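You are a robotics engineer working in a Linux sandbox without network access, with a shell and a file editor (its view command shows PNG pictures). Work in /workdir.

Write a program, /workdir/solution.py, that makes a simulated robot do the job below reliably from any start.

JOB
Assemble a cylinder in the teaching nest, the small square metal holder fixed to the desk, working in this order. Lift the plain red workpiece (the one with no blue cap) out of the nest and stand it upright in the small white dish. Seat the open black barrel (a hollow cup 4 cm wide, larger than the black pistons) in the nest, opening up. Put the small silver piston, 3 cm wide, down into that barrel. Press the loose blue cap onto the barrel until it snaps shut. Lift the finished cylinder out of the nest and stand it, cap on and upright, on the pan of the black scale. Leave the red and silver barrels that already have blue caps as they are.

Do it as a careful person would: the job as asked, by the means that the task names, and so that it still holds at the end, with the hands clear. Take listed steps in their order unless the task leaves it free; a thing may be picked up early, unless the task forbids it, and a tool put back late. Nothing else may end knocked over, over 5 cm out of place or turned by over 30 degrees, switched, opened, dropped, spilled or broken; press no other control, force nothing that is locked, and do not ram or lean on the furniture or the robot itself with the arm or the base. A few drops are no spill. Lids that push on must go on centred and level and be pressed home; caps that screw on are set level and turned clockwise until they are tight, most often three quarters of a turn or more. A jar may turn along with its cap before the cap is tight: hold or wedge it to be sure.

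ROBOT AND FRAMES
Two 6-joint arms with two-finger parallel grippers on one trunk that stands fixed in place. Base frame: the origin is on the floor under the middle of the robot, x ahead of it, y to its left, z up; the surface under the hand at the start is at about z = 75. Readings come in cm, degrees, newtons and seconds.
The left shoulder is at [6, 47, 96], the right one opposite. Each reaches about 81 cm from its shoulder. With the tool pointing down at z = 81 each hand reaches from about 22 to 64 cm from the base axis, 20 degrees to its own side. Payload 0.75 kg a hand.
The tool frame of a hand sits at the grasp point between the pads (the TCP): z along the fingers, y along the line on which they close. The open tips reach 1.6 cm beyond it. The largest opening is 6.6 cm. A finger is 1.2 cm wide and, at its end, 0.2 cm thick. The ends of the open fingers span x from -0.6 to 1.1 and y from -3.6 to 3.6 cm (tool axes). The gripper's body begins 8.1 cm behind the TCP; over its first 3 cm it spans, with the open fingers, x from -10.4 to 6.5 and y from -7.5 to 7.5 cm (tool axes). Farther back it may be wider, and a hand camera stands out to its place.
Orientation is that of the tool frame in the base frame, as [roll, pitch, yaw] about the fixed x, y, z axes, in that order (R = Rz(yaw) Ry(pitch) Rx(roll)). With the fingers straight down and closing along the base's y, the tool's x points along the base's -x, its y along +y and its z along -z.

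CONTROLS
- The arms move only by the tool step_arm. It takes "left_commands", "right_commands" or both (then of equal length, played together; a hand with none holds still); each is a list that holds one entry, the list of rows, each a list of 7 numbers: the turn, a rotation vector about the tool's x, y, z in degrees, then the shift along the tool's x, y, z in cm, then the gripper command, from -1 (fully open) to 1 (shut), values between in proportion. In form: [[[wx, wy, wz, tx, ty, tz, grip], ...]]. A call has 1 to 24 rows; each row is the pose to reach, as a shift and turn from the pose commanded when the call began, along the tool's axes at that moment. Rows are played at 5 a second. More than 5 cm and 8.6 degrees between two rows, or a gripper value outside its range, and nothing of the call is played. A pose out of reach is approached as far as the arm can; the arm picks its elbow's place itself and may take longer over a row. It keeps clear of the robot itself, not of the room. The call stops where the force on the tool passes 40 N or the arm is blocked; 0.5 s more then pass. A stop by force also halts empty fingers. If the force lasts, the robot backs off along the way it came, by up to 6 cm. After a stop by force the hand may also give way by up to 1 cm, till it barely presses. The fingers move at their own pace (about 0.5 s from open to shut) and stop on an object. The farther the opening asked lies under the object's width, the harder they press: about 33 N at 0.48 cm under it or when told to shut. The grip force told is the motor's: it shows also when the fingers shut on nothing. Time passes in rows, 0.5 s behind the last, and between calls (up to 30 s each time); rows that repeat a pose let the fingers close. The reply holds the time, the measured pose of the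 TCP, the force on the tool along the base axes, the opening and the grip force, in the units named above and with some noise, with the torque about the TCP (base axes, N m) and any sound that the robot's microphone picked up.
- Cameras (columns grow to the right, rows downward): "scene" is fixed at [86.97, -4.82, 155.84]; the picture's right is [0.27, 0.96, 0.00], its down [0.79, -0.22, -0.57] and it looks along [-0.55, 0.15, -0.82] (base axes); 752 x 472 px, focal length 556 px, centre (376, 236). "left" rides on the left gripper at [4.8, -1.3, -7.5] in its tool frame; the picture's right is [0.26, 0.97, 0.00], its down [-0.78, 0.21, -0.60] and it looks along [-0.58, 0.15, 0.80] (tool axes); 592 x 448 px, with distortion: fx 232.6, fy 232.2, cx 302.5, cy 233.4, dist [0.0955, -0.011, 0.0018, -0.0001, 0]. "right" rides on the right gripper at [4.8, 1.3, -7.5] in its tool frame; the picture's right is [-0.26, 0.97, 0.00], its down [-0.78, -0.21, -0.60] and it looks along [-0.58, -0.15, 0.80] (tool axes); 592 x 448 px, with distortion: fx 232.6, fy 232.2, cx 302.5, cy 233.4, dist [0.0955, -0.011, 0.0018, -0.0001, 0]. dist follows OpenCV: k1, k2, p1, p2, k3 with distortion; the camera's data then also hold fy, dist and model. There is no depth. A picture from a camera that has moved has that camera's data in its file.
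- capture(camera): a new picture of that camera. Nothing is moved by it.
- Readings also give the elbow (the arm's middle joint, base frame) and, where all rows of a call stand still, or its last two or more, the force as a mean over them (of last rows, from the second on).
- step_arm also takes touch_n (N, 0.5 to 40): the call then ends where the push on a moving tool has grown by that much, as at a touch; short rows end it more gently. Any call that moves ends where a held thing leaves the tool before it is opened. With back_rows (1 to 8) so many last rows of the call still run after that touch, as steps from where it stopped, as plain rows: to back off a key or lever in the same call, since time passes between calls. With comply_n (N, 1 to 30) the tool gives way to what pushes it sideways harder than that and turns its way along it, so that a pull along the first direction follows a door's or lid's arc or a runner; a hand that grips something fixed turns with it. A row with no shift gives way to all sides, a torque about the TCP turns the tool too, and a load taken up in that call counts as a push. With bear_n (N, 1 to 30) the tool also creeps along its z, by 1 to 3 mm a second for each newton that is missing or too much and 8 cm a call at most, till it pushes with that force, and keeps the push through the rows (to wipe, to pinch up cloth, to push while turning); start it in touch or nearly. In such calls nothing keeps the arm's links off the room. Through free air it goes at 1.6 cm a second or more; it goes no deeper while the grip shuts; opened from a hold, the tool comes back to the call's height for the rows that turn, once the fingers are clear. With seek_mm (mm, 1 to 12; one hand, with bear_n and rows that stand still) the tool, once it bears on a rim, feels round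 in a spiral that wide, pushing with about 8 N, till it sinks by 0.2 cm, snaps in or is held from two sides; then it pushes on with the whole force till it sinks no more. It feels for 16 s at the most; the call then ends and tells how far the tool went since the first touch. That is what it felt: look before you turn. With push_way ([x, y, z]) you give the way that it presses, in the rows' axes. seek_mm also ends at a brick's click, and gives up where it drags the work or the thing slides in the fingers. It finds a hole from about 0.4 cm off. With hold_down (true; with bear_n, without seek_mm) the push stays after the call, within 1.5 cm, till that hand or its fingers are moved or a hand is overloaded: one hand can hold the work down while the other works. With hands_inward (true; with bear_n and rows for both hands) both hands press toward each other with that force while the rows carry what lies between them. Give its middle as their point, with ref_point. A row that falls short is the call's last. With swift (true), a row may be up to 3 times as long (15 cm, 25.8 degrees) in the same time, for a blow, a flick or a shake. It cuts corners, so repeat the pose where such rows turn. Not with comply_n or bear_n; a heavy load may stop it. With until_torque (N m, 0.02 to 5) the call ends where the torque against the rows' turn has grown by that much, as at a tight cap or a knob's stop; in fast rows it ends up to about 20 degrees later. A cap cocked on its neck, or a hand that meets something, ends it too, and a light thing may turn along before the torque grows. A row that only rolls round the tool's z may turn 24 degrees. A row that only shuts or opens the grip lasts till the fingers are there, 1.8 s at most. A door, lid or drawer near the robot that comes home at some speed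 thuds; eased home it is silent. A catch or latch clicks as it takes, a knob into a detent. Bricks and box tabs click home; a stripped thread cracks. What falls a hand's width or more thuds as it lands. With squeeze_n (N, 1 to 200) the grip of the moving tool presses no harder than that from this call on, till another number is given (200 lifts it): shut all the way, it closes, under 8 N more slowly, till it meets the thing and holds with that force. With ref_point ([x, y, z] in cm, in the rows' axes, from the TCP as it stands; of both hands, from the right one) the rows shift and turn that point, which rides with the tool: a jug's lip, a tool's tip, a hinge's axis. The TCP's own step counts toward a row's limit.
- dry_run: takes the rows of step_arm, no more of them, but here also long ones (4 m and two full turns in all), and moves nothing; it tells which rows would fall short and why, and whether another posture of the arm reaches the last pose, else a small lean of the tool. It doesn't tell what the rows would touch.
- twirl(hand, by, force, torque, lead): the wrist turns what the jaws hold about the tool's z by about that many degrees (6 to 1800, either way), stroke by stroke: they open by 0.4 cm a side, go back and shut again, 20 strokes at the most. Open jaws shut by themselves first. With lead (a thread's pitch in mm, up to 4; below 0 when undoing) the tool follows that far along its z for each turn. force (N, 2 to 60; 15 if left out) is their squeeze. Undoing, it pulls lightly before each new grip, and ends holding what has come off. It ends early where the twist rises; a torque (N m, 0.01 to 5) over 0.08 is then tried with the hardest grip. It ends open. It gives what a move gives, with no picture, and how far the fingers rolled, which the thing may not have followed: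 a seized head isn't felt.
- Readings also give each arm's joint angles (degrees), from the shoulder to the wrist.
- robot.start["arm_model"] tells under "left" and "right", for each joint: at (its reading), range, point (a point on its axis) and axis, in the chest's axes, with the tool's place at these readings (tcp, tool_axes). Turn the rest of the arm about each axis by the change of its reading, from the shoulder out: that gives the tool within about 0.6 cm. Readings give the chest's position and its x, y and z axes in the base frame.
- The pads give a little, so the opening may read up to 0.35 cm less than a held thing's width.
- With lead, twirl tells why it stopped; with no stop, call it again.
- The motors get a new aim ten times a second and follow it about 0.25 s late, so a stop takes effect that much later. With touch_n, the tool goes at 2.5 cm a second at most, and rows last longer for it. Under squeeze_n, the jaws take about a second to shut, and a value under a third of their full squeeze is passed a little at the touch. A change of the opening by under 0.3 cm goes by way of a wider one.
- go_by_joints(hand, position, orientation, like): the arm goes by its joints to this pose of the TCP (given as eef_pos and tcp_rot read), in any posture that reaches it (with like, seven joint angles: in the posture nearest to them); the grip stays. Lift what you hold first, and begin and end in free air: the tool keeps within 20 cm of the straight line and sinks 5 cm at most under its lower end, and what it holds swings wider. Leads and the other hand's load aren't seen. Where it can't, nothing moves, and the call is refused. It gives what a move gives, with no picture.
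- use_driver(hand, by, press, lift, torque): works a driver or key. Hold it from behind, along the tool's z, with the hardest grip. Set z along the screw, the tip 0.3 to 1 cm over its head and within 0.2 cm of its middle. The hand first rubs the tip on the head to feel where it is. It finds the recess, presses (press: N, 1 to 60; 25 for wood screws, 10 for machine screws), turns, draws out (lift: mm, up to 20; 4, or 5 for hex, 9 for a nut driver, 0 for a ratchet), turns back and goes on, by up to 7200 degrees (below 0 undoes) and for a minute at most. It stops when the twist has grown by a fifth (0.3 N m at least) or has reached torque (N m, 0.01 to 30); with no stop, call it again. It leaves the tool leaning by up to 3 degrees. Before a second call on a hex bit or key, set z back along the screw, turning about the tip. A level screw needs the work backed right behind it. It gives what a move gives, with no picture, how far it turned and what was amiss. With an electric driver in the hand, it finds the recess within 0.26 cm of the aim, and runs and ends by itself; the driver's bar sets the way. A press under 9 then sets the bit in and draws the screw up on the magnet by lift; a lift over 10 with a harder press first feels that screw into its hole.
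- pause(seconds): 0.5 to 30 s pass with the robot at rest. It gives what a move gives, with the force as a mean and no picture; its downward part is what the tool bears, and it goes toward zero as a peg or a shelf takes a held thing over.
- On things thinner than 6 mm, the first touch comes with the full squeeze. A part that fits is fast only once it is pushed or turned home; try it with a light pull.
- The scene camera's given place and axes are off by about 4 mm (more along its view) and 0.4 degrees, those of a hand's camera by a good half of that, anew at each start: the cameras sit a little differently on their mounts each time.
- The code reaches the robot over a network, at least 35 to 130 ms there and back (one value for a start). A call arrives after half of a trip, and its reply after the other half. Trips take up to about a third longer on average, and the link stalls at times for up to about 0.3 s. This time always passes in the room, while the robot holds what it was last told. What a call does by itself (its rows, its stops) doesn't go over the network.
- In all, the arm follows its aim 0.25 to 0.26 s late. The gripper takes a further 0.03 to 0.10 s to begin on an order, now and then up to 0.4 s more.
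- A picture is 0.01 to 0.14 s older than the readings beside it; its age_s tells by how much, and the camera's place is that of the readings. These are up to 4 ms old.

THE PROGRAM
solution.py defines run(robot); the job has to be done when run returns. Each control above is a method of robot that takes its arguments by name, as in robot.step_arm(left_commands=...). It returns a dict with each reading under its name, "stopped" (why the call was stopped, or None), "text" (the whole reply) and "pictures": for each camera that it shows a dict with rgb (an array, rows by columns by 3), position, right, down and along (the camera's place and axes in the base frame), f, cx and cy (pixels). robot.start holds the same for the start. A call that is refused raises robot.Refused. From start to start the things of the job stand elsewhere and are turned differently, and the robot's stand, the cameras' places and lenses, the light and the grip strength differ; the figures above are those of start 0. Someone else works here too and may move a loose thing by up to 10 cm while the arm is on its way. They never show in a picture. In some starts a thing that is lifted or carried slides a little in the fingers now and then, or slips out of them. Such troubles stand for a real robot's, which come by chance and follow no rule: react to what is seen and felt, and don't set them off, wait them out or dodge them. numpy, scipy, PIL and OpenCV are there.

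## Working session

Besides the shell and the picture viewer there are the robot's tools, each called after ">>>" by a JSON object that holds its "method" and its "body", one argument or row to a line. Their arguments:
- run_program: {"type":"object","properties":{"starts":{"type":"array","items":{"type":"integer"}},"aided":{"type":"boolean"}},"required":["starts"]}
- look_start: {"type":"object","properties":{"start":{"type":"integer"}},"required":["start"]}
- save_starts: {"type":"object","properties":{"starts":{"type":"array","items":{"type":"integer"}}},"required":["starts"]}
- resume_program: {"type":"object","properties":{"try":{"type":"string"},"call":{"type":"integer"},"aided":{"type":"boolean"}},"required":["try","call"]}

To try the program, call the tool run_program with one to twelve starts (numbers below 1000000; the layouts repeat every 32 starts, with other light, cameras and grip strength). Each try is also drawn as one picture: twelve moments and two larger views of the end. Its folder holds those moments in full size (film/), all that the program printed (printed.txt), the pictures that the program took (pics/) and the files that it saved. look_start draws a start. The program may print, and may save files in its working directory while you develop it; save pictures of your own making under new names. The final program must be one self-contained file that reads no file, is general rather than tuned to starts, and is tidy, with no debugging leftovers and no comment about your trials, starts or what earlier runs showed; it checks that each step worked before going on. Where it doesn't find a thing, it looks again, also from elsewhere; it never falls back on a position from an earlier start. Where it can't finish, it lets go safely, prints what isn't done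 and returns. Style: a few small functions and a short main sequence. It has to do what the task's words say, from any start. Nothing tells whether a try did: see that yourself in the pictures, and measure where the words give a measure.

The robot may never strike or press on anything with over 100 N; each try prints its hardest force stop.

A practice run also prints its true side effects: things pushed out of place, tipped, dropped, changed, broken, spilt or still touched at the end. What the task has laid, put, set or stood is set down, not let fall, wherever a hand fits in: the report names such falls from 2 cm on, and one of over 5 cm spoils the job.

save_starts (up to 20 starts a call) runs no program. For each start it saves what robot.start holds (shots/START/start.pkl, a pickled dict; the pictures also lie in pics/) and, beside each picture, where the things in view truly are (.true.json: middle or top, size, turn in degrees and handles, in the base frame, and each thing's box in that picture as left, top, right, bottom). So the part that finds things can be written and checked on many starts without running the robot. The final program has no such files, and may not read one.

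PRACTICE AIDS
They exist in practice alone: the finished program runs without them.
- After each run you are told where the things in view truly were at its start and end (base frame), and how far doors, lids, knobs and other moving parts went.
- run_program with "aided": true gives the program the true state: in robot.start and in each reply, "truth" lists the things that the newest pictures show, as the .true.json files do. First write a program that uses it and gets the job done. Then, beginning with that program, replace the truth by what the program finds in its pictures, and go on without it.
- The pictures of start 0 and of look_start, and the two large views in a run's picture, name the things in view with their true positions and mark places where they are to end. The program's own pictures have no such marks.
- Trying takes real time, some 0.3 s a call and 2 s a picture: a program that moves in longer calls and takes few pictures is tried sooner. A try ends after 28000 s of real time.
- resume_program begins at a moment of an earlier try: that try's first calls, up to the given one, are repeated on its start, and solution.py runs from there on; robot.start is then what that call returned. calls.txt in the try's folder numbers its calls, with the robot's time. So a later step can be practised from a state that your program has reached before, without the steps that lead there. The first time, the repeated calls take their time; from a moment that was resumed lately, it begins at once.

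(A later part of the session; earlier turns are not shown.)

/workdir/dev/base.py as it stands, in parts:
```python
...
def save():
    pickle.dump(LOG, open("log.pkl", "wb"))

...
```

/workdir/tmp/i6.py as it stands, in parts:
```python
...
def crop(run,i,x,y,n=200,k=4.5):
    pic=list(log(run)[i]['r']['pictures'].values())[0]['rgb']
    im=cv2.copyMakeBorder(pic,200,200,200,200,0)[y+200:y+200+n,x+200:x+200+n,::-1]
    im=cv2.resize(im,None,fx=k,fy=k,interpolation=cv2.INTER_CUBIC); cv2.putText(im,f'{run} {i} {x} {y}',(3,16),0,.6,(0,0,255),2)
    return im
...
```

View /workdir/runs/044_start244/film.png

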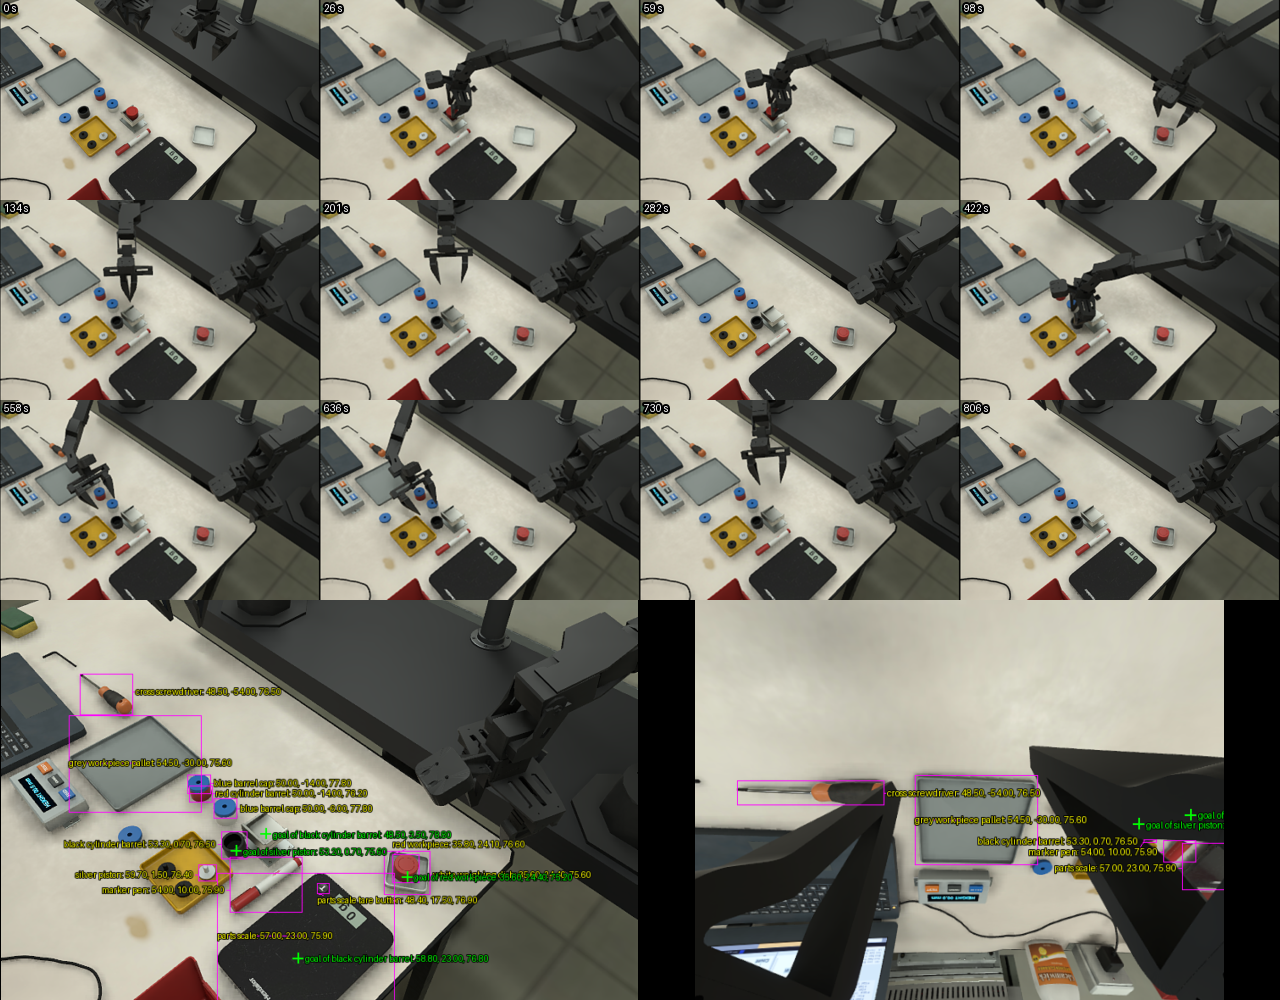

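```bash
cd /workdir && ls runs/044_start244 runs/044_start244/pics | head -150; sed -n 420,860p solution.py
```

```text
runs/044_start244:
calls.txt
film
film.png
pics
printed.txt
solution.py

runs/044_start244/pics:
000_left.json
000_left.png
000_right.json
000_right.png
000_scene.json
000_scene.png
006_scene.json
006_scene.png
007_scene.json
007_scene.png
008_scene.json
008_scene.png
011_left.json
011_left.png
013_left.json
013_left.png
016_left.json
016_left.png
020_left.json
020_left.png
032_scene.json
032_scene.png
036_left.json
036_left.png
038_left.json
038_left.png
041_left.json
041_left.png
043_left.json
043_left.png
050_left.json
050_left.png
053_left.json
053_left.png
057_left.json
057_left.png
059_left.json
059_left.png
072_left.json
072_left.png
073_left.json
073_left.png
076_scene.json
076_scene.png
081_right.json
081_right.png
084_right.json
084_right.png
086_right.json
086_right.png
088_right.json
088_right.png
093_right.json
093_right.png
099_right.json
099_right.png
101_right.json
101_right.png
105_scene.json
105_scene.png
110_left.json
110_left.png
113_left.json
113_left.png
115_left.json
115_left.png
116_left.json
116_left.png
124_right.json
124_right.png
127_right.json
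127_right.png
130_scene.json
130_scene.png
133_right.json
133_right.png
142_left.json
142_left.png
144_left.json
144_left.png
146_left.json
146_left.png
147_left.json
147_left.png
155_right.json
155_right.png
157_right.json
157_right.png
161_scene.json
161_scene.png
164_right.json
164_right.png
172_left.json
172_left.png
175_left.json
175_left.png
177_left.json
177_left.png
178_left.json
178_left.png
186_right.json
186_right.png
188_right.json
188_right.png
191_scene.json
191_scene.png
194_right.json
194_right.png
202_left.json
202_left.png
204_left.json
204_left.png
207_left.json
207_left.png
208_left.json
208_left.png
215_right.json
215_right.png
217_right.json
217_right.png
221_scene.json
221_scene.png
224_right.json
224_right.png
232_left.json
232_left.png
234_left.json
234_left.png
236_left.json
236_left.png
237_left.json
237_left.png
245_right.json
245_right.png
247_right.json
247_right.png
250_scene.json
250_scene.png
253_right.json
253_right.png
261_left.json
            miss = misses(pose)
            weight = trust / (1 + (miss / (0.25 * reach)) ** 2) / (0.6 * reach) ** 2
            drift = np.r_[pose.p - guess.p, rotvec(pose.R @ guess.R.T)]
            pose = nudged(-np.linalg.solve(slope.T @ (slope * weight[:, None]) + np.diag(doubt ** -2.0),
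                                           slope.T @ (weight * miss) + drift / doubt ** 2))
    return pose, np.mean(np.sqrt(trust) / (1 + (misses(pose) / 0.6) ** 4))


# An outline has a row for each of its points: place, tangent, and +1 or -1 where it is
# known that the picture is lighter or darker on its left.

def lines(*corners, spacing=0.15, contrast=0):
    """The outline that runs straight from corner to corner."""
    rows = []
    for a, b in zip(np.array(corners[:-1], float), np.array(corners[1:], float)):
        count = max(2, round(np.linalg.norm(b - a) / spacing))
        rows += [[*(a + (b - a) * k / (count + 1)), *unit(b - a), contrast] for k in range(1, count + 1)]
    return np.array(rows)


def circle(radius, z, angles=np.radians(np.arange(0, 360, 3)), contrast=0):
    """The outline of a level circle at these angles (radians)."""
    cos, sin, one = np.cos(angles), np.sin(angles), np.ones_like(angles)
    return np.c_[radius * cos, radius * sin, z * one, -sin, cos, 0 * one, contrast * one]


def rectangle(x, y, z, corner, **options):
    """The straight sides of a level rectangle with these half widths and round corners."""
    sides = [[corner - x, -y, z], [x - corner, -y, z]], [[x, corner - y, z], [x, y - corner, z]]
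    return np.vstack([lines(*np.array(side) * [flip, flip, 1], **options) for side in sides for flip in (1, -1)])


# ---------------------------------------------------------------- things

@dataclass(eq=False)
class Thing:
    """Something on the desk. Its pose is that of the middle of its underside, with z upward."""
    name: str
    colour: str = "any"
    face: np.ndarray = None     # the level outline by which it is spotted
    ground: str = "any"         # the colour around it
    yaws: tuple = (0,)          # the turns in which it is looked for
    seat: tuple = (0, 0, 0)     # where it bears what is put on it
    room: float = 2.0           # how far from the seat that may stand
    clarity: float = 0.62       # the least share of its outline that a close look must find
    leeway: float = 12.0        # how far its tilt may differ from the one expected

    def outline(self, eye):
        """The edges that show from the point eye."""
        return self.face[self.face[:, 6] != 0]

    def locate(self, view, expected, reach):
        """Its pose in a close view, and the share of its outline that is found there."""
        starts = [Pose(rise * UP, turn([0, 0, yaw])) for rise in np.arange(-0.9, 1, 0.45) for yaw in (-3, 0, 3)]
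        guesses = [align(view, self.outline, expected @ start, (2.4, 2.4, 0.15), [0.15] * 3) for start in starts]
        return max((fit(view, self.outline, guess, 0.5, (2, 2, 4)) for guess in guesses), key=lambda f: f[1])


@dataclass(eq=False)
class Part(Thing):
    """A round part."""
    clarity: float = 0.45
    bodies: tuple = ()          # its stacked cylinders: radius, from, to
    rims: tuple = ()            # its circular edges: radius, height, arc (0 far, 180 near), contrast
    width: float = 4.0          # where it is gripped
    pinch: float = 2.0          # height at which it is gripped
    squeeze: float = 200.0      # the most force of that grip, N
    tilt: float = 0.0           # how far it leans forward as it is put in place

    def outline(self, eye):
        far, distance, pieces = np.arctan2(-eye[1], -eye[0]), np.hypot(eye[0], eye[1]), []
        for radius, z, begin, end, contrast in self.rims:
            arc = np.radians(np.arange(begin + 2, end, 5 / np.sqrt(radius)))
            pieces.append(circle(radius, z, far + np.r_[arc, -arc], contrast))
        for radius, low, high in self.bodies:
            for side in (-1, 1) if high - low > 0.5 and distance > 2 * radius else ():
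                a = far + side * np.arccos(-radius / distance)
                x, y = radius * np.cos(a), radius * np.sin(a)
                pieces.append(lines([x, y, low + 0.05], [x, y, high - 0.05], spacing=0.12))
        return np.vstack(pieces)

    def locate(self, view, expected, reach):
        places = spot(view, self, expected.p[2] + np.arange(-1, 1.1, 0.4), expected.p, reach, 12)
        fits = [(*fit(view, self.outline, guess), score) for score, pose in places if score > 0.3
                for guess in (pose, align(view, self.outline, pose, (1.2, 1.2, 0.2), (0.12, 0.12, 0.2)))]
        return max(fits, key=lambda f: f[1] * f[2] ** 0.5, default=(expected, 0))[:2]


@dataclass(eq=False)
class Fallen(Part):
    """A part that may lie any way. Its pose is that of the middle of its widest piece."""
    leeway: float = 20.0
    rests: tuple = ()           # the tilts in which it comes to rest on its side
    endwise: bool = False       # whether it is gripped from end to end rather than across

    @classmethod
    def of(cls, part, colour, rests, *rims):
        radius, low, high = part.bodies[0]
        middle = (low + high) / 2
        return cls(part.name, colour, width=2 * radius, pinch=0.45, squeeze=part.squeeze, rests=rests,
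                   bodies=np.array(part.bodies) - [0, middle, middle],
                   rims=[(r, z - middle, 0, 180, contrast) for r, z, contrast in rims])

    @property
    def grips(self):
        """Its models for each kind of grip that it allows."""
        length = np.ptp(self.bodies[:, 1:])
        return [self, replace(self, width=length, pinch=0.9, endwise=True)] if length > 2.2 else [self]

    def outline(self, eye):
        marks = super().outline(eye)
        x, y, z = (marks[:, :3] + np.geomspace(0.15, 3, 12)[:, None, None] * unit(eye - marks[:, :3])).T
        hidden = [(np.hypot(x, y) < r - 0.04) & (z > low + 0.02) & (z < high - 0.02) for r, low, high in self.bodies]
        marks = marks[~np.any(hidden, axis=(0, 2))]
        doubles = cKDTree(unit(marks[:, :3] - eye) * np.linalg.norm(eye)).query_pairs(0.07, output_type="ndarray")
        return np.delete(marks, doubles[:, 1], axis=0)      # edges that show as one count once

    def weigh(self, view, guess):
        """Fit it from the guess. Returns how much speaks for the result, the pose, and the share found."""
        pose, share = fit(view, self.outline, guess, 1.0, 10.0)
        marks = self.outline(pose.inv @ view.pose.p)[:, :3]
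        rgb = sample(view.rgb, view.project(pose @ (marks * [0.7, 0.7, 0.8])))
        maps = [colour_map(rgb, colour) for colour in self.colour.split()]       # from the lower end to the upper
        support = (share - 0.3) * view.shows(pose @ marks).sum() * np.where(marks[:, 2] < 0.8, maps[0], maps[-1]).mean()
        unrest = np.abs(angle(pose.axis, UP) - np.r_[0, self.rests, 180]).min() / 50 + max(0, DESK - pose.p[2])
        return support / (1 + unrest ** 2), pose, share * min(1, np.max(maps, 0).mean() + 0.3)

    def locate(self, view, expected, reach):
        ends, dice = (np.eye(3), turn([180, 0, 0])), np.random.default_rng(0)
        tilted = [turn([0, 0, yaw]) @ turn([tilt, 0, 0]) for tilt in (28, 55, *self.rests, 150)
                  for yaw in np.arange(0, 360, 15 / np.sin(np.radians(tilt)))]
        guesses = [align(view, self.outline, Pose(expected.p, R), (reach, reach, 1), (0.15, 0.15, 1), self.colour)
                   for R in (expected.R, *ends, *tilted)]
        for _ in range(3):
            _, best, share = max((self.weigh(view, guess) for guess in guesses), key=first)
            guesses = [best] + [Pose(best.p + dice.normal(0, 0.12, 3) + dice.normal() * unit(best.p - view.pose.p),
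                                     turn(dice.normal(0, 8, 3)) @ best.R @ end) for end in ends * 10]
        return best, share


class Pan(Thing):
    """A thing so wide that a close view shows little but its colour."""

    def locate(self, view, expected, reach):
        points = expected @ np.vstack([circle(radius, self.seat[2])[:, :3] for radius in (2.5, 4, 5.5)])
        shown = view.shows(points)
        return expected, colour_map(sample(view.rgb, view.project(points)), self.colour) @ shown / (shown.sum() + 1)


@dataclass(eq=False)
class Fixture(Thing):
    """A thing made of boxes, each given by its lowest and highest corner."""
    boxes: tuple = ()

    @cached_property
    def edges(self):
        return np.vstack([lines(corners[a], corners[a | b], spacing=0.2)
                          for corners in (grid(*np.transpose(box)).reshape(8, 3) for box in self.boxes)
                          for a in range(8) for b in (1, 2, 4) if not a & b])

    def outline(self, eye):
        inner = np.array(self.boxes) + [[0.02], [-0.02]]
        crossings = (inner[:, :, None] - self.edges[:, :3]) / (eye - self.edges[:, :3] + 1e-9)
        return self.edges[~(crossings.max(1).min(2) > crossings.min(1).max(2).clip(0)).any(0)]


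WORKPIECE = Part("red workpiece", "red", circle(2.0, 2.5), bodies=[(2.0, 0, 2.5)], rims=[
    (1.94, 2.5, 0, 85, 0), (2.0, 2.4, 115, 180, 0), (2.0, 0.12, 110, 180, 0), (1.255, 2.5, 0, 180, 0)])
BARREL = Part("black barrel", "black", circle(2.0, 2.5), seat=(0, 0, 2.5), bodies=[(2.0, 0, 2.5)], rims=[
    (2.01, 2.49, 0, 180, 0), (1.55, 2.5, 0, 180, 0), (2.0, 0.1, 110, 180, 0)])
PISTON = Part("silver piston", "silver", circle(1.42, 0.57), width=0.8, pinch=1.55, tilt=24,
              bodies=[(1.47, 0, 0.6), (0.4, 0.6, 2.0)], rims=[
    (1.395, 0.56, 18, 75, 0), (1.465, 0.53, 120, 180, 0), (1.48, 0.385, 100, 180, 1),
    (1.48, 0.235, 100, 180, -1), (1.465, 0.055, 110, 180, 0), (0.32, 2.0, 0, 180, 0)])
CAP = Part("loose blue cap", "blue", circle(1.97, 1.1), width=3.95, pinch=1.0, tilt=11,
           bodies=[(2.0, 0.3, 1.1), (1.52, 0, 0.3)], rims=[
    (1.955, 1.1, 0, 180, 0), (0.44, 1.1, 0, 180, 0), (2.0, 0.33, 110, 180, 0)])
UNDER_CAP = Part("barrel under a cap", bodies=[(2.0, -2.2, 0)], rims=[(2.0, -2.1, 110, 180, 0)])
CYLINDER = Part("finished cylinder", "blue", circle(1.97, 3.3), squeeze=12, bodies=[(2.0, 0, 3.3)], rims=[
    (1.955, 3.3, 0, 180, 0), (0.44, 3.3, 0, 180, 0), (2.0, 2.52, 110, 180, 0), (2.0, 0.1, 110, 180, 0)])
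FALLEN = {
    WORKPIECE: Fallen.of(WORKPIECE, "red", [90], (1.98, 0.02, 0), (1.98, 2.48, 0), (1.255, 2.5, 0), (2.0, 1.7, 0)),
    BARREL: Fallen.of(BARREL, "black", [90], (1.99, 0.01, 0), (2.0, 2.49, 0), (1.55, 2.5, 0)),
    PISTON: Fallen.of(PISTON, "silver", [96, 127], (1.44, 0.03, 0), (1.42, 0.57, 0), (1.48, 0.385, 1),
                      (1.48, 0.235, -1), (0.36, 2.0, 0)),
    CAP: Fallen.of(CAP, "blue", [90], (1.97, 1.1, 0), (1.98, 0.3, 0), (1.52, 0, 0), (0.44, 1.1, 0), (0.44, 0, 0)),
    CYLINDER: Fallen.of(CYLINDER, "black blue", [90], (1.99, 0.01, 0), (2.0, 2.5, 0), (1.97, 3.3, 0), (0.44, 3.3, 0))}
DISH = Thing("white dish", "white",
             np.vstack([rectangle(3.25, 3.25, 1.2, 0.6, contrast=-1), rectangle(3.5, 3.5, 1.2, 0.8)]),
             ground="white", yaws=range(0, 90, 6), seat=(0, 0, 0.2))
SCALE = Pan("scale", "black", rectangle(11, 8.5, 1.6, 2.0, spacing=0.4, contrast=-1),
            ground="white", yaws=range(0, 180, 4), seat=(0, 0, 1.6), room=4.5)
NEST = Fixture("nest", seat=(-0.45, 0, 3.8), room=1.5, clarity=0.4, boxes=[
    [(-3.0, -3.98, 0), (3.0, 3.98, 0.33)], [(-2.67, -3.02, 2.95), (2.67, 3.02, 3.8)],
    [(-2.65, -2.97, 3.8), (2.23, -2.55, 4.78)], [(-2.65, 2.55, 3.8), (2.23, 2.97, 4.78)],
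    [(2.23, -3.02, 3.8), (2.67, 3.02, 5.22)]])
HIGH_WALL = NEST.edges[NEST.edges[:, 2] > 5, :3] - NEST.seat        # the fingertips reach below its top


def colour_map(rgb, colour):
    """How much each pixel has that colour, from 0 to 1."""
    r, g, b = np.moveaxis(rgb, -1, 0)
    most, least = rgb.max(-1), rgb.min(-1)
    value = {"red": lambda: ((r - np.maximum(g, b)) / (r + 0.1) - 0.2) / 0.2,
             "blue": lambda: ((b - r) / (b + 0.1) - 0.2) / 0.15,
             "black": lambda: np.minimum((0.5 - most) / 0.2, (0.16 - most + least) / 0.06),
             "silver": lambda: np.minimum((least - 0.25) / 0.15, (0.3 - (most - least) / (most + 0.1)) / 0.12),
             "white": lambda: (least - 0.35) / 0.5,
             "any": lambda: np.ones_like(r)}
    return np.clip(sum(value[word]().clip(0) for word in colour.split()), 0, 1)


def plan_view(view, z, middle, reach, cell):
    """The picture as seen from above, on the level z: its points, their colours, and which show."""
    steps = np.arange(-reach, reach, cell)
    points = grid(middle[0] + steps, middle[1] + steps, [z])[:, :, 0]
    return points, sample(view.rgb, view.project(points)), view.shows(points).astype(np.float32)


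def likeness(rgb, shown, thing, cell):
    """For each yaw and each place in a plan view, how well the thing's face fits in outline and colour."""
    smooth = cv2.GaussianBlur(rgb, (0, 0), 0.8)
    dx, dy = np.gradient(smooth, axis=(0, 1))
    xx, yy, xy = (dx * dx).sum(2), (dy * dy).sum(2), (dx * dy).sum(2)
    size = xx + yy + (0.04 * (0.3 + smooth.mean(2))) ** 2
    colour, ground = colour_map(rgb, thing.colour), colour_map(rgb, thing.ground)
    half = int(np.linalg.norm(thing.face[:, :2], axis=1).max() / cell) + 6

    def mean(image, kernel, weights=1, least=0.3):
        total = cv2.filter2D(image * shown, -1, kernel * weights / kernel.sum(), borderType=cv2.BORDER_CONSTANT)
        return total / cv2.filter2D(shown, -1, kernel / kernel.sum(), borderType=cv2.BORDER_CONSTANT).clip(least)

    for yaw in thing.yaws:
        R = turn([0, 0, yaw])
        cells = np.round((thing.face[:, :3] @ R.T)[:, :2] / cell).astype(np.int32) + half
        tx, ty, _ = (thing.face[:, 3:6] @ R.T).T
        border, straight, slanted, area = np.zeros((4, 2 * half + 1, 2 * half + 1), np.float32)
        for kernel, values in ((border, 1), (straight, ty * ty - tx * tx), (slanted, -2 * tx * ty)):
            kernel[tuple(cells.T)] = values
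        cv2.fillConvexPoly(area, cv2.convexHull(cells[:, ::-1].copy()), 1)
        around = cv2.dilate(area, np.ones((11, 11))) - cv2.dilate(area, np.ones((7, 7)))
        edge = mean((xx - yy) / size, border, straight, 0.6) + mean(2 * xy / size, border, slanted, 0.6)
        yield edge * (1.25 * mean(colour, area)).clip(0, 1) * (1.25 * mean(ground, around)).clip(0, 1)


def spot(view, thing, levels, middle, reach, count):
    """Places within reach of middle where the thing may stand on one of the levels: (score, pose), best first."""
    radius, height = np.linalg.norm(thing.face[:, :2], axis=1).max(), thing.face[0, 2]
    cell, places = max(0.125, radius / 35), []
    for level in levels:
        points, rgb, shown = plan_view(view, level + height, middle, reach + radius, cell)
        scores = np.array(list(likeness(rgb, shown, thing, cell)))
        best = scores.max(0) * (np.linalg.norm(points[..., :2] - middle[:2], axis=-1) < reach)
        for i, j in np.argwhere((best == cv2.dilate(best, np.ones((15, 15)))) & (best > 0.1)):
            yaw = thing.yaws[np.argmax(scores[:, i, j])]
            places.append((best[i, j], Pose(points[i, j] - height * UP, turn([0, 0, yaw]))))
    return sorted(places, key=lambda place: -place[0])[:count]


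def blackness(view, pose):
    """How black the wall of a barrel that stands there is, from 0 to 1."""
    eye = view.pose.p - pose.p
    wall = circle(2.0, 1.2, np.arctan2(eye[1], eye[0]) + np.linspace(-0.8, 0.8, 9))[:, :3]
    return colour_map(sample(view.rgb, view.project(pose @ wall)), "black").mean()


def is_bystander(view, thing, pose):
    """Whether what seems to be the thing, in a close view, is one of the barrels that came with a cap."""
    if pose.p[2] > DESK + 3.5:
        return False
    if thing is CAP:
        return fit(view, UNDER_CAP.outline, pose, 0.05, 1, (2.5, 1.5))[1] > 0.48
    return thing is CYLINDER and blackness(view, pose) < 0.3


def changes(before, after, colour, nest):
    """Places where something of that colour has turned up between two views, the plainest first."""
    (points, old, _), (_, new, shown) = (plan_view(view, DESK + 1.3, MIDDLE, 40, 0.25) for view in (before, after))
    change = np.maximum(new - cv2.dilate(old, None), cv2.erode(old, None) - new).max(2)
    score = cv2.GaussianBlur((change - 0.04).clip(0, 0.3) * colour_map(new, colour) * shown, (0, 0), 5)
    peaks = (score == cv2.dilate(score, np.ones((17, 17)))) & (score > 0.04) & (points[..., 0] > PLATFORM[0] + 1.5)
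    for point in points[peaks][np.argsort(-score[peaks])]:
        ray = after.pose.p - point
        raised = point + 4.7 * ray / ray[2]
        yield from (raised, point) if np.linalg.norm((raised - nest)[:2]) < 3.2 else (point,)


def clearing(view, shoulder):
    """An empty spot on the desk, at an easy distance from the shoulder."""
    points, rgb, shown = plan_view(view, DESK, MIDDLE, 40, 0.5)
    edges = np.abs(cv2.Laplacian(rgb, -1)).max(2) > 0.1
    clutter = cv2.GaussianBlur(np.maximum(edges, 1 - shown), (0, 0), 10)
    awkward = np.abs(np.linalg.norm((points - shoulder)[..., :2], axis=2) - 45) / 4
    outside = (30 - points[..., 0]).clip(0) + 3 * (np.abs(points[..., 1]) - 27).clip(0)
    return points.reshape(-1, 3)[np.argmin(100 * clutter + awkward + outside)]


# ---------------------------------------------------------------- hands

FINGERTIPS = np.vstack([lines(*np.array(corners) * [1, side, 1], spacing=0.1) for side in (1, -1) for corners in (
    [[-1.08, 3.555, -0.9], [-0.16, 3.3, 1.6], [0.8, 3.3, 1.6]], [[0.8, 3.576, 1.6], [1.19, 4.472, -0.4]])])


def grasp(part, foot, R):
    """The pose of a tool with axes R that grips the part standing on the point foot."""
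    return Pose(foot + part.pinch * UP - R @ PINCH, R)


def ahead(R):
    """The level direction in which a tool with axes R looks."""
    return unit(np.cross(R[:, 1], UP))


class Hand(Arm):
    """An arm that picks parts up and sets them down, guided by its own camera."""

    def __init__(self, robot, name, sounds):
        super().__init__(robot, name, sounds)
        picture = robot.start["pictures"][name]
        self.mount = self.eye = self.pose.inv @ camera_pose(picture)        # as given, and as it is
        self.backdrop, self.calibrated = picture["rgb"], 0
        self.part = self.held = self.source = None      # what it holds, how, and where it took it
        self.failures = []                              # tool poses that have led to nothing
        side = np.sign(self.shoulder[1])
        self.stances = [Pose(self.shoulder + 32 * ahead(R) + height * UP, R)
                        for R, height in ((leaning(-24 * side, 0), 2), (leaning(-60 * side, 0), 12))]

    @property
    def tip(self):
        return self.held.p if self.part else PINCH

    @property
    def cruise(self):
        return 84.5 if type(self.part) is Part else 87.5

    @property
    def holding(self):
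        return -0.5 < self.gap - self.part.width < 0.12

    @property
    def snapped(self):
        """Whether the cap has snapped shut and has not popped open since."""
        return self.sounds[-1:] == ["snap"]

    def look(self):
        """A view from the hand's camera; it also renews the tool's pose."""
        picture = self.hear(self.robot.capture(camera=self.name))["pictures"][self.name]
        self.pose = camera_pose(picture) @ self.mount.inv @ self.skew
        self.q = self.inverse(self.pose, self.q)
        if self.gap > OPEN - 0.1 and self.calibrated < 0.9:
            self.calibrate(picture)
        view = View(picture, self.pose @ self.eye, self.pose, self.gap)
        return self.check_held(view) if self.part else view

    def calibrate(self, picture):
        """Find from the open fingertips how far the camera sits off its given place."""
        self.backdrop = np.maximum(self.backdrop, picture["rgb"])
        view = View({**picture, "rgb": self.backdrop}, self.mount)
        points, tangents = FINGERTIPS[:, :3], FINGERTIPS[:, 3:6]
        along = unit(view.project(points + 0.01 * tangents) - view.project(points))
        outward = 2 * along[:, ::-1] * [1, -1] * np.sign(points[:, 1:2])
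        shifts = grid(*[np.arange(-0.8, 0.81, 0.08)] * 3).reshape(-1, 1, 3)
        pixels, light = view.project(points + shifts), np.log(view.rgb.max(2) + 0.1)
        steps = np.clip(sample(light, pixels + outward) - sample(light, pixels - outward), -0.7, 0.7)
        guess = Pose(shifts[np.argmax(np.abs(steps.mean(1))), 0])
        fingers, share = fit(view, lambda eye: FINGERTIPS, guess, 0.5, 0.05, (3, 2, 1.5))
        if share > max(0.6, self.calibrated):
            self.eye, self.calibrated = self.mount + -fingers.p, share

    def level(self, thing, pose):
        """Correct the tool's skew by a part that stands upright. Returns the corrected pose."""
        if type(thing) is not Part:
            return pose
        seen, trust = self.pose.inv @ pose, 0.4 if self.part else 1
        skew = rotvec(self.skew.R @ turn(trust * rotvec(swing(pose.axis, UP)) @ self.pose.R))
        self.skew = Pose(np.zeros(3), turn(skew * min(1, 9 / (np.linalg.norm(skew) + 1e-9))))
        self.pose = self.forward(self.q)[0]
        return self.pose @ seen

    def measure(self, thing, expected, reach):
        """Find the thing near where it is expected."""
        view = self.look()
        pose, share = thing.locate(view, expected, reach)
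        tilt = min(angle(pose.axis, end * expected.axis) for end in (1, -1))
        if share >= thing.clarity and tilt < thing.leeway and not is_bystander(view, thing, pose):
            pose = self.level(thing, pose)
            if abs(pose.p[2] - expected.p[2]) < 1.3:
                return pose
        raise Missing(thing, expected)

    def approach(self, thing, expected, point, R, reach=4.0):
        """Measure the thing from where the point shows beyond the fingertips and what they hold."""
        near, far = ([4.0, 0, 6.8], [3.9, 0, 11]) if self.part else (SIGHT, [0.5, 0, 10.6])
        self.travel(self.eased(Pose(point - R @ near, R), point))
        try:
            return self.measure(thing, expected, reach)
        except Missing:
            self.move(self.eased(Pose(point - R @ far, R), point))
            return self.measure(thing, expected, 1.5 * reach)

    def examine(self, model, point, R):
        """Look closely for a fallen part near the point: the view, the part's pose, the share of its outline found."""
        self.travel(Pose(point + 2 * UP - R @ SIGHT, R))
        view = self.look()
        pose, share = model.locate(view, Pose(point + 0.4 * UP), 3.3)
        if share <= 0.5:
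            self.failures.append(grasp(model, point + 2 * UP, R))
        return view, pose, share

    def follow(self, thing, last):
        """Measure the thing again after a short move."""
        pose, share = fit(self.look(), thing.outline, last, 0.5, 2.0)
        return self.level(thing, pose) if share > 0.5 else self.measure(thing, last, 1.5)

    def check_held(self, view):
        """Measure how the part lies in the fingers now, and leave it out of the view."""
        part, last = self.part, self.pose @ self.held
        if not self.holding:
            raise Trouble(f"the {part.name} is not in the fingers")
        pose, share = fit(view, part.outline, last, [0.08, 0.08, 0.5], 3.0)
        if share < 0.8:
            pad = self.pose @ Pose(PINCH)
            spun = [pad @ Pose(np.zeros(3), turn([0, spin, 0])) @ pad.inv @ last for spin in range(-24, 25, 8)]
            guesses = [align(view, part.outline, guess + -0.5 * UP, (0.6, 0.6, 1.5), [0.15] * 3) for guess in spun]
            other, best = max((fit(view, part.outline, guess, 0.5) for guess in guesses), key=lambda f: f[1])
            if best > share + 0.08:
                pose, share = other, best
        if share < 0.5:
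            raise Trouble(f"the {part.name} lies askew in the fingers")
        self.held = self.pose.inv @ pose
        return view.cover(part, pose)

    def carrying(self, point, R, tilt=0):
        """The tool pose, with axes near R, in which the held part stands on the point, leaning forward by tilt."""
        R = swing(R @ self.held.axis, turn(tilt * R[:, 1]) @ UP) @ R
        return Pose(point - R @ self.held.p, R)

    def pick(self, part, expected, R):
        self.failures.append(grasp(part, expected.p, R))
        pose = self.approach(part, expected, expected.p + part.pinch * UP, R)
        self.opening = part.width + 1.6
```

```bash
cd /workdir && sed -n 860,1300p solution.py
```

```text
        self.opening = part.width + 1.6
        for height, within in ((3.2, 0.5), (1.2, 0.3), (0, 0.2)):
            self.settle(grasp(part, pose.p + height * UP, R), within)
            pose = self.follow(part, pose)
        self.steer(pose.p + part.pinch * UP, 0.15)
        self.source = Pose(pose.p, self.pose.R)
        self.take(part, pose)
        self.failures.pop()
        if part is CYLINDER and not self.snapped:
            self.shut(pose @ BARREL.seat)
            self.release()
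            raise Trouble("the cap had to be pressed on again")
        gripped = self.held.p
        self.move(self.pose + 3 * UP, pace=0.8)
        self.look()
        if np.linalg.norm(self.held.p - gripped) > 0.65:
            raise Trouble(f"the {part.name} has slid in the fingers")

    def take(self, part, pose):
        """Close the fingers on the part, which centres it between them."""
        aside = (self.pose.inv @ (pose.p + part.pinch * UP))[1]
        self.part, self.held, self.squeeze = part, self.pose.inv @ pose + [0, -aside, 0], part.squeeze
        self.grip(0)
        if not self.holding:
            self.release()
            raise Trouble(f"the fingers have not closed on the {part.name}")

    def bring(self, base, expected, R):
        """Carry the held part to just over the base thing's seat. Returns the base thing's pose."""
        seat = expected @ base.seat
        pose = self.approach(base, expected, seat, self.carrying(seat, R, self.part.tilt).R)
        return pose if base is SCALE else self.sight(base, pose, R)

    def sight(self, base, pose, R):
        """Measure the base thing from just over its seat."""
        for height in (3.5, 2.2):
            self.settle(self.carrying(pose @ base.seat + height * UP, R, self.part.tilt), 0.4)
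            pose = self.follow(base, pose)
        return pose

    def lower(self, pose):
        """Lower the held part toward the tool pose till it bears. Returns how high over the pose that is."""
        level = (pose @ self.tip)[2]
        self.settle(pose + 1.5 * self.slant, 0.15)
        return self.sink(level - 2) - level

    def set_down(self, point, R):
        if self.lower(self.carrying(point, R)) > (1.3 if self.part is CYLINDER else 0.9):
            raise Trouble(f"the {self.part.name} does not go down")
        self.release()

    def lay(self, point, R):
        """Lower the held part from the point to the desk, as far as the gripper's body allows, and let it settle."""
        pose = Pose(point - R @ self.held.p, R)
        self.travel(pose + 2 * UP)
        self.sink(point[2] + DESK + 0.8 - (pose @ BODY)[:, 2].min())
        self.release()

    def offers(self, rim, R):
        """Places at which to try the held part on the barrel, each after a new look."""
        for beyond, aside in ((0, 0), (0.12, 0), (-0.15, 0), (0.2, 0), (0, 0.2), (0, -0.2)):
            yield rim + beyond * ahead(R) + aside * R[:, 1]
            rim = self.sight(BARREL, Pose(rim - BARREL.seat), R) @ BARREL.seat
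        raise Trouble(f"the {self.part.name} does not go into the barrel")

    def insert(self, rim, R):
        """Dip the tilted piston's far edge into the barrel, slide it against the wall and lower it."""
        forward = ahead(R)
        for aim in self.offers(rim, R):
            self.settle(self.carrying(aim - 0.45 * forward + UP, R, self.part.tilt), 0.2)
            self.steer(aim - 0.45 * forward + 0.35 * UP, 0.12)
            self.steer(aim + 0.25 * forward + 0.25 * UP, 0.15)
            height = self.sink(aim[2] - 1.1) - aim[2]
            if height < -0.7:
                return self.release()

    def press_on(self, rim, R):
        """Slide the tilted cap over the barrel till it hooks in, and shut it."""
        forward = ahead(R)
        for aim in self.offers(rim, R):
            self.settle(self.carrying(aim - 0.7 * forward + 0.9 * self.slant, R, CAP.tilt), 0.15)
            self.sink(aim[2] - 1)
            for beyond in (-0.25, 0, 0.2):
                self.nudge((aim + beyond * forward - self.pose @ self.tip) * [1, 1, 0] - 0.05 * UP)
            if self.shut(aim):
                return self.release()

    def shut(self, rim):
        """Let the cap fall level on the barrel's rim, grip it anew and press. Returns whether it snapped."""
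        self.part = None
        self.grip(CAP.width + 1.0)
        self.steer(rim + CAP.pinch * UP, 0.15)
        self.take(CAP, Pose(rim - 0.1 * UP))
        for force in (8, 16):
            if not self.snapped:
                self.press(force)
        return self.snapped

    def release(self):
        """Open the fingers a little and draw them up."""
        opening = self.part.width + min(1.2, 0.6 * self.part.width)
        self.part = None
        self.grip(opening)
        self.move(self.pose + 3 * UP, pace=0.6)

    def inspect(self, part, foot, R):
        """Look from close by whether the part stands upright near the point foot. Returns its pose."""
        self.put_back()
        return self.approach(part, Pose(foot), foot + part.pinch * UP, R, 2.5)

    def put_back(self):
        """Set what the hand still holds down where it was taken, and open the fingers clear of everything."""
        if self.part:
            self.move(self.pose + 2 * UP)
        if self.part and self.gap > 0.3:
            pose = self.source @ Pose(-self.held.p)
            if self.source.p[2] > DESK + 3:
                pose += NEST.seat[0] * np.eye(3)[0]         # clear of the nest's high wall
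            self.travel(pose + 3 * UP)
            try:
                self.lower(pose)
            finally:
                self.release()
        self.part = None
        if self.pose.p[2] < 83:
            self.move(self.pose + (83.5 - self.pose.p[2]) * UP)
        self.opening = OPEN

    def park(self, stance=0):
        """Go out of the way, with open fingers. The first stance leaves the other arm the most room."""
        self.put_back()
        if np.linalg.norm(self.pose.p - self.stances[stance].p) > 2:
            self.travel(self.stances[stance])

    def hides(self, tool, eye, points):
        """Which points the arm may hide from the point eye, with its tool in that pose."""
        limb = np.linspace(tool @ [0, 0, -20], [tool.p, self.shoulder + 28 * UP], 5).reshape(-1, 1, 3)
        return (np.linalg.norm(np.cross(limb - eye, unit(points - eye)), axis=2) < 8).any(0)


# ---------------------------------------------------------------- planning

def obstacles(view, middle, nest):
    """Points that fill what stands around the middle, judged by colour."""
    points, rgb, shown = plan_view(view, DESK + 1.3, middle, 14, 0.5)
    tops = 1.8 * shown * (colour_map(rgb, "silver") < 0.5)
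    points, rgb, shown = plan_view(view, DESK + 3.3, middle, 14, 0.5)
    tops[shown * colour_map(rgb, "blue") > 0.5] = 3.3
    tops[points[..., 0] < PLATFORM[0] + 0.5] = PLATFORM[1] - DESK
    distance = np.linalg.norm((points - nest)[..., :2], axis=-1)
    tops[distance < 4.2], tops[distance < 2.6] = 5.0, 7.1
    return np.vstack([points[tops > z] + (z - 3.3) * UP for z in np.arange(0.3, 8.3, 0.5)])


def sweep(part):
    """Points (tool frame) that must be free for gripping the part: fingers, rails, camera and its line of sight."""
    space = grid(np.arange(-2.2, 2.5, 0.6), np.arange(-6.6, 6.7, 0.6), np.arange(1.5, -5, -0.8)).reshape(-1, 3)
    camera = grid(np.arange(3.5, 6.6), np.arange(-3, 3.1), [-7.5, -9, -11]).reshape(-1, 3)
    rails = grid([-3.5, -0.5, 2.5], [-7.5, -6, 6, 7.5], [-8.1]).reshape(-1, 3)
    sight = [np.linspace([x, 0, z], PINCH, 14)[:-4] for x, z in ((4.8, -7.5), (4.0, -13))]
    return np.vstack([space[in_fingers(space, part.width + 1.6, 0.1)], camera, rails, *sight,
                      space[in_fingers(space, OPEN, 0.1)] + PINCH - SIGHT])


def strain(hand, tool, points, tree):
    """How hard a tool pose is for the arm, how near it brings the points to the obstacles, and how it has fared."""
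    stretch = np.linalg.norm(tool @ [[0, 0, -20], [0, 0, -26]] + 3 * UP - hand.shoulder, axis=1).max()
    x, _, z = (tool @ BODY).T
    floor = np.where((x < PLATFORM[0] + 3) & (BODY[:, 0] < 0), PLATFORM[1], DESK)
    with suppress(Trouble):
        if 22 < stretch < 58.5 and np.all(z > floor + 1):
            q = hand.posture(tool)
            if (margin := min(*(q - hand.limits[0]), *(hand.limits[1] - q))) > 3:
                novelty = [np.linalg.norm([*(tool.p - old.p) / 2, *rotvec(tool.R @ old.R.T) / 25])
                           for old in hand.failures]
                excess = np.r_[1.3 - tree.query(tool @ points)[0], np.subtract(2, novelty),
                               (stretch - 53.5) / 2, (32 - q[4]) / 7, 8 - margin]
                return np.sum(excess.clip(0) ** 2)
    return np.inf


def best_turn(hand, part, foot, around, lean):
    """The easiest way to turn the hand for gripping the part on the point foot: cost, tool axes."""
    way, points, tree = foot - hand.shoulder, sweep(part), cKDTree(around)
    turns = {aside: leaning(np.degrees(np.arctan2(way[1], way[0])) + aside, lean) for aside in range(-75, 76, 15)}
    liberty = 25 if part.tilt and not len(around) else 50       # the wrist gives way when it presses sideways
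    return min(((strain(hand, grasp(part, foot, R), points, tree) + (aside / liberty) ** 2 + (lean / 30) ** 2, R)
                for aside, R in turns.items()), key=first)


def plan(hands, part, *stations):
    """The best hand for taking the part from one station (foot, obstacles) to the next, and its axes at each."""
    options = [(hand, [best_turn(hand, part, *station, lean - tilt) for station, tilt in zip(stations, (0, part.tilt))])
               for hand in hands for lean in range(4, 60, 6)]
    hand, turns = min(options, key=lambda option: sum(cost for cost, R in option[1]))
    if any(cost == np.inf for cost, R in turns):
        raise Trouble(f"the {part.name} is out of reach")
    return hand, *[R for cost, R in turns]


def holds(hand, part, pose, around):
    """The ways to grip a fallen part: cost, tool axes."""
    points, tree = sweep(part), cKDTree(around)
    for heading, lean in grid(range(0, 360, 20), range(-46, 66, 5)).reshape(-1, 2):
        R = leaning(heading, lean)
        along = R[:, 1] @ pose.axis * pose.axis
        closing = along if part.endwise else R[:, 1] - along
        if np.linalg.norm(closing) > 0.89:
            R = swing(R[:, 1], closing) @ R
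            cost = strain(hand, grasp(part, pose.p, R), points, tree)
            if cost < np.inf:
                yield cost + (lean / 60) ** 2 + (R[2, 1] / 0.15) ** 2, R


def most_upright(ways, axis):
    """Of these ways to hold a part with that axis (tool frame), the best for laying it down: cost, tool axes."""
    return min(((cost + max(20, angle(R @ axis, UP)) / 8, R) for cost, R in ways), key=first, default=(np.inf, None))


def plan_righting(hands, part, pose, around, view, nest):
    """The hand, grip and tool axes for taking the fallen part, and the spot and the ways for laying it down."""
    options = []
    for hand in hands:
        spot = clearing(view, hand.shoulder) + 2 * UP
        ways = sorted(holds(hand, part, Pose(spot), obstacles(view, spot, nest)), key=first)[:200]
        options += [(cost + most_upright(ways, pose.axis @ R)[0], hand, grip, R, spot, ways)
                    for grip in part.grips for cost, R in holds(hand, grip, pose, around)]
    cost, *best = min(options, key=first, default=[np.inf])
    if cost == np.inf:
        raise Trouble(f"the {part.name} lies out of reach")
    return best


# ---------------------------------------------------------------- the job

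def likelihood(view, thing, pose, score):
    """How a spotted thing ranks among others like it, and how sure it is that it is there."""
    def share(model, start):
        return fit(view, model.outline, start, [1, 1, 0.5], [2, 2, 5], (2.5, 1.5, 1.5))[1]

    own = share(thing, pose)
    if thing is CAP:        # the loose one, rather than one that sits on a barrel
        ray = view.pose.p - pose.p - 1.1 * UP
        return own - share(CYLINDER, pose + 2.2 * (ray / ray[2] - UP)), score ** 2 * own
    if thing is CYLINDER and pose.p[2] < DESK + 3:      # the black one, not the red or the silver one
        own *= blackness(view, pose)
    return score ** 2 * own, score ** 2 * own


def has_piston(view, barrel):
    """Whether the light end of the piston's rod shows in the dark barrel."""
    rod, rim = (np.median(sample(view.rgb, view.project(barrel @ circle(radius, z)[:, :3])))
                for radius, z in ((0.15, 2.3), (1.78, 2.5)))
    return rod > 2 * rim


class Job:
    """The two hands and what is known about the desk."""

    def __init__(self, robot):
        sounds = []
        self.robot, self.hands = robot, [Hand(robot, "left", sounds), Hand(robot, "right", sounds)]
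        self.nest = None        # middle of the nest's floor
        self.before = None      # the desk as it was when the step began
        self.tries = 0          # at that step, so far
        self.sites = {}         # what parts are put on: pose and obstacles, till a close look misses it there
        self.refuted = []       # things and places where a close look did not find them
        self.delivery = None    # the hand that last carried the part, the base thing's pose, the tool's axes there

    def clear_for(self, user=None):
        for hand in self.hands:
            if hand is not user:
                hand.park()

    def views(self):
        """Fresh views of the desk: from the scene camera, then from the hands at several places."""
        eye = np.array(self.robot.start["pictures"]["scene"]["position"])
        desk = grid(np.arange(25, 70, 5), np.arange(-25, 25, 5), [DESK]).reshape(-1, 3)
        hidden = [sum(hand.hides(hand.stances[stance], eye, desk).mean() for hand in self.hands) for stance in (0, 1)]
        for stance in (0, 1) if hidden[0] < hidden[1] + 0.05 else (1, 0):
            for hand in sorted(self.hands, key=lambda hand: hand.pose.p[2]):     # the one that has worked goes first
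                hand.park(stance)
            yield View(hand.hear(self.robot.capture(camera="scene"))["pictures"]["scene"])
        for inward, distance in ((50, 46), (20, 46), (55, 30), (20, 32)):
            for hand in self.hands:
                self.clear_for(hand)
                R = leaning(-inward * np.sign(hand.shoulder[1]), 5)
                hand.travel(Pose(hand.shoulder + distance * ahead(R), R))
                yield hand.look()

    def sightings(self, view, thing, areas):
        """Where the view shows the thing, in one of the areas (middle, reach) or else on the desk, best first."""
        for middle, reach in [*areas, (MIDDLE + 0.2 * UP, 40)]:
            places = [(*likelihood(view, thing, pose, score), pose)
                      for score, pose in spot(view, thing, middle[2:], middle, reach, 6)
                      if not self.ruled_out(thing, pose)]
            yield from (pose for _, sure, pose in sorted(places, key=first, reverse=True) if sure > 0.22)

    def ruled_out(self, thing, pose):
        missed = any(other is thing and np.linalg.norm(point - pose.p) < 2 for other, point in self.refuted)
        return missed or self.stood_by(thing, pose)

    def stood_by(self, thing, pose):
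        """Whether what seems to be the finished cylinder stood on the desk while that was still in the nest."""
        cap = np.vstack([circle(radius, DESK + 3.3)[:, :3] for radius in (1, 2)]) + pose.p * [1, 1, 0]
        blue = colour_map(sample(self.before.rgb, self.before.project(cap)), "blue")
        return thing is CYLINDER and pose.p[2] < DESK + 3 and blue.mean() > 0.15

    def beside(self, point):
        """The obstacles around a part that has fallen there."""
        around = obstacles(self.before, point, self.nest)
        return around[np.linalg.norm(around - point, axis=1) > 2.6]

    def strays(self, view, part):
        """Where the part has turned up since its step began. If it has toppled there, it is turned instead."""
        model = FALLEN[part]
        points = sorted(changes(self.before, view, model.colour, self.nest),
                        key=lambda point: any(hand.hides(hand.pose, view.pose.p, point) for hand in self.hands))
        for point in points[:4]:
            if aim := self.attempt(plan, self.hands, model, (point + 2 * UP, self.beside(point))):
                hand, R = aim
                self.clear_for(hand)
                close, pose, share = hand.examine(model, point, R)
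                foot = Pose(pose @ (model.bodies[:, 1].min() * UP))
                other = self.stood_by(part, pose) or angle(pose.axis, UP) < 20 and is_bystander(close, part, foot)
                if share > 0.5 and not other:
                    if angle(pose.axis, UP) > 10:
                        self.turn_up(model, pose, view)
                    yield foot

    def turn_up(self, model, pose, view):
        """Lay the fallen part down on an empty spot, as near to upright as one turn of a hand brings it."""
        hand, grip, R, spot, ways = plan_righting(self.hands, model, pose, self.beside(pose.p), view, self.nest)
        self.clear_for(hand)
        hand.pick(grip, pose, R)
        hand.lay(spot, most_upright(ways, hand.held.axis)[1])
        raise Trouble(f"the {model.name} had toppled")

    def find(self, thing, *areas):
        """The thing's pose and the obstacles around it."""
        for count, view in enumerate(self.views()):
            self.before = self.before or view
            strays = self.strays(view, thing) if self.tries and count == 0 and thing in FALLEN else ()
            for pose in chain(strays, self.sightings(view, thing, areas)):
                if pose.p[2] > DESK + 3:
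                    return pose, pose @ HIGH_WALL
                return pose, obstacles(view.cover(thing, pose) if isinstance(thing, Part) else view, pose.p, self.nest)
        self.refuted = []
        raise Trouble(f"the {thing.name} is not to be seen")

    def site(self, base):
        """The pose of what a part is put on, and the obstacles around it."""
        if self.nest is None:
            self.nest = self.find(WORKPIECE, (MIDDLE + NEST.seat[2] * UP, 40))[0].p
        if base in (NEST, BARREL):
            return Pose(self.nest - (base is NEST) * NEST.seat[2] * UP), NOTHING
        if base not in self.sites:
            self.sites[base] = self.find(base)
        return self.sites[base]

    def carry(self, part, base, place):
        """One try at taking the part to the base thing."""
        site, around = self.site(base)
        areas = [(self.nest + 2.3 * (base is BARREL) * UP, 4)] + [(site @ base.seat, 10)] * (base is SCALE)
        source, near = self.find(part, *areas)
        hand, taking, giving = plan(self.hands, part, (source.p, near), (site @ base.seat, around))
        self.clear_for(hand)
        hand.pick(part, source, taking)
        self.delivery = hand, site, giving
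        site = hand.bring(base, site, giving)
        self.delivery = hand, site, giving
        place(hand, site @ base.seat, giving)

    def confirm(self, part, base):
        """Raise Trouble unless the part is seen where its step puts it."""
        hand, site, R = self.delivery
        self.clear_for(hand)
        foot = site.p if base is BARREL else site @ base.seat
        pose = hand.inspect({PISTON: BARREL, CAP: CYLINDER}.get(part, part), foot, R)
        if part in (CAP, CYLINDER) and not hand.snapped:
            raise Trouble("the cap has not snapped shut")
        if part is PISTON and not has_piston(hand.look(), pose):
            raise Trouble("the piston is not in the barrel")
        if base is NEST:
            self.nest = pose.p * [1, 1, 0] + self.nest[2] * UP
        if base is DISH:
            site, share = base.locate(hand.look().cover(part, pose), site, 4.0)
            if share < 0.8 * base.clarity:
                raise Missing(base, site)
        if base is SCALE:
            site = self.find(base)[0]
        if base is not BARREL and np.linalg.norm((pose.p - site @ base.seat)[:2]) > base.room:
            raise Trouble(f"the {part.name} does not stand on the {base.name}")

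    def attempt(self, action, *arguments):
        """What the action gives, or True; False if it does not go through."""
        try:
            return action(*arguments) or True
        except (Trouble, self.robot.Refused) as trouble:
            print(f"Setback: {trouble}")
            if isinstance(trouble, Missing):
                self.sites.pop(trouble.thing, None)
                if action == self.carry:
                    self.refuted.append((trouble.thing, trouble.pose.p))
            for hand in self.hands:     # a stop resets the commands of both arms
                hand.command = None
            return False

    def put(self, part, base, place):
        """Take the part to the base thing till it is seen to be there. Returns whether it is."""
        self.before = self.delivery = None
        for self.tries in range(TRIES):
            self.attempt(self.carry, part, base, place)
            if self.delivery and self.attempt(self.confirm, part, base):
                return True
            if sum(hand.knocks for hand in self.hands) > 2:
                break
        return False


STEPS = [("stand the red workpiece in the dish", WORKPIECE, DISH, Hand.set_down),
         ("seat the barrel in the nest", BARREL, NEST, Hand.set_down),
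         ("put the piston into the barrel", PISTON, BARREL, Hand.insert),
         ("press the cap onto the barrel", CAP, BARREL, Hand.press_on),
         ("stand the cylinder on the scale", CYLINDER, SCALE, Hand.set_down)]


def run(robot):
    job = Job(robot)
    job.attempt(job.clear_for)
    for number, (task, *step) in enumerate(STEPS):
        if not job.put(*step):
            print("Not done:", "; ".join(task for task, *_ in STEPS[number:]))
            break
    else:
        print("The cylinder is assembled and stands on the scale.")
    if not any(job.attempt(job.clear_for) for _ in range(3)):
        print("Not done: take the hands clear")
```

```bash
cd /workdir && sed -n 74,135p runs/044_start244/calls.txt | cut -c1-170; python3 - <<'E'
from PIL import Image
import glob
fs=['101_right','105_scene','110_left','113_left','115_left','116_left','124_right','127_right','133_right']
W=Image.new('RGB',(592*3,448*3))
for i,f in enumerate(fs):
    im=Image.open(f'runs/044_start244/pics/{f}.png').convert('RGB')
    if 'scene' in f: im=im.crop((200,200,400,351)).resize((592,448),Image.LANCZOS)
    W.paste(im,(592*(i%3),448*(i//3)))
W.save('tmp/m244.png')
E
```

```text
74 128.9 s step_arm
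75 128.9 s capture
76 133.9 s step_arm
77 134.7 s go_by_joints
78 136.4 s step_arm
79 138.6 s step_arm
80 138.7 s capture
81 140.8 s step_arm
82 140.8 s capture
83 141.8 s go_by_joints
84 147.2 s step_arm
85 147.2 s capture
86 148.9 s go_by_joints
87 154.3 s step_arm
88 156.2 s step_arm
89 156.3 s capture
90 179.2 s step_arm
91 179.2 s capture
92 182.0 s step_arm
93 182.1 s capture
94 182.2 s capture
95 183.1 s go_by_joints
96 184.9 s step_arm
97 190.3 s step_arm
98 192.7 s step_arm
99 193.5 s go_by_joints
100 198.9 s step_arm
101 198.9 s capture
102 201.0 s step_arm
103 201.1 s capture
104 202.2 s go_by_joints
105 207.6 s step_arm
106 207.7 s capture
107 213.6 s step_arm
108 214.9 s step_arm
109 215.0 s capture
110 233.3 s step_arm
111 238.7 s step_arm
112 240.1 s step_arm
113 240.9 s go_by_joints
114 246.3 s step_arm
115 247.8 s step_arm
116 247.9 s capture
117 250.0 s step_arm
118 250.0 s capture
119 255.5 s step_arm
120 255.6 s capture
121 255.7 s capture
122 257.1 s go_by_joints
123 258.9 s step_arm
124 264.4 s step_arm
125 266.8 s step_arm
126 267.6 s go_by_joints
127 273.0 s step_arm
128 273.0 s capture
129 275.2 s step_arm
130 275.2 s capture
131 276.3 s go_by_joints
132 281.6 s step_arm
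133 281.7 s capture
134 288.0 s step_arm
135 289.3 s step_arm
```

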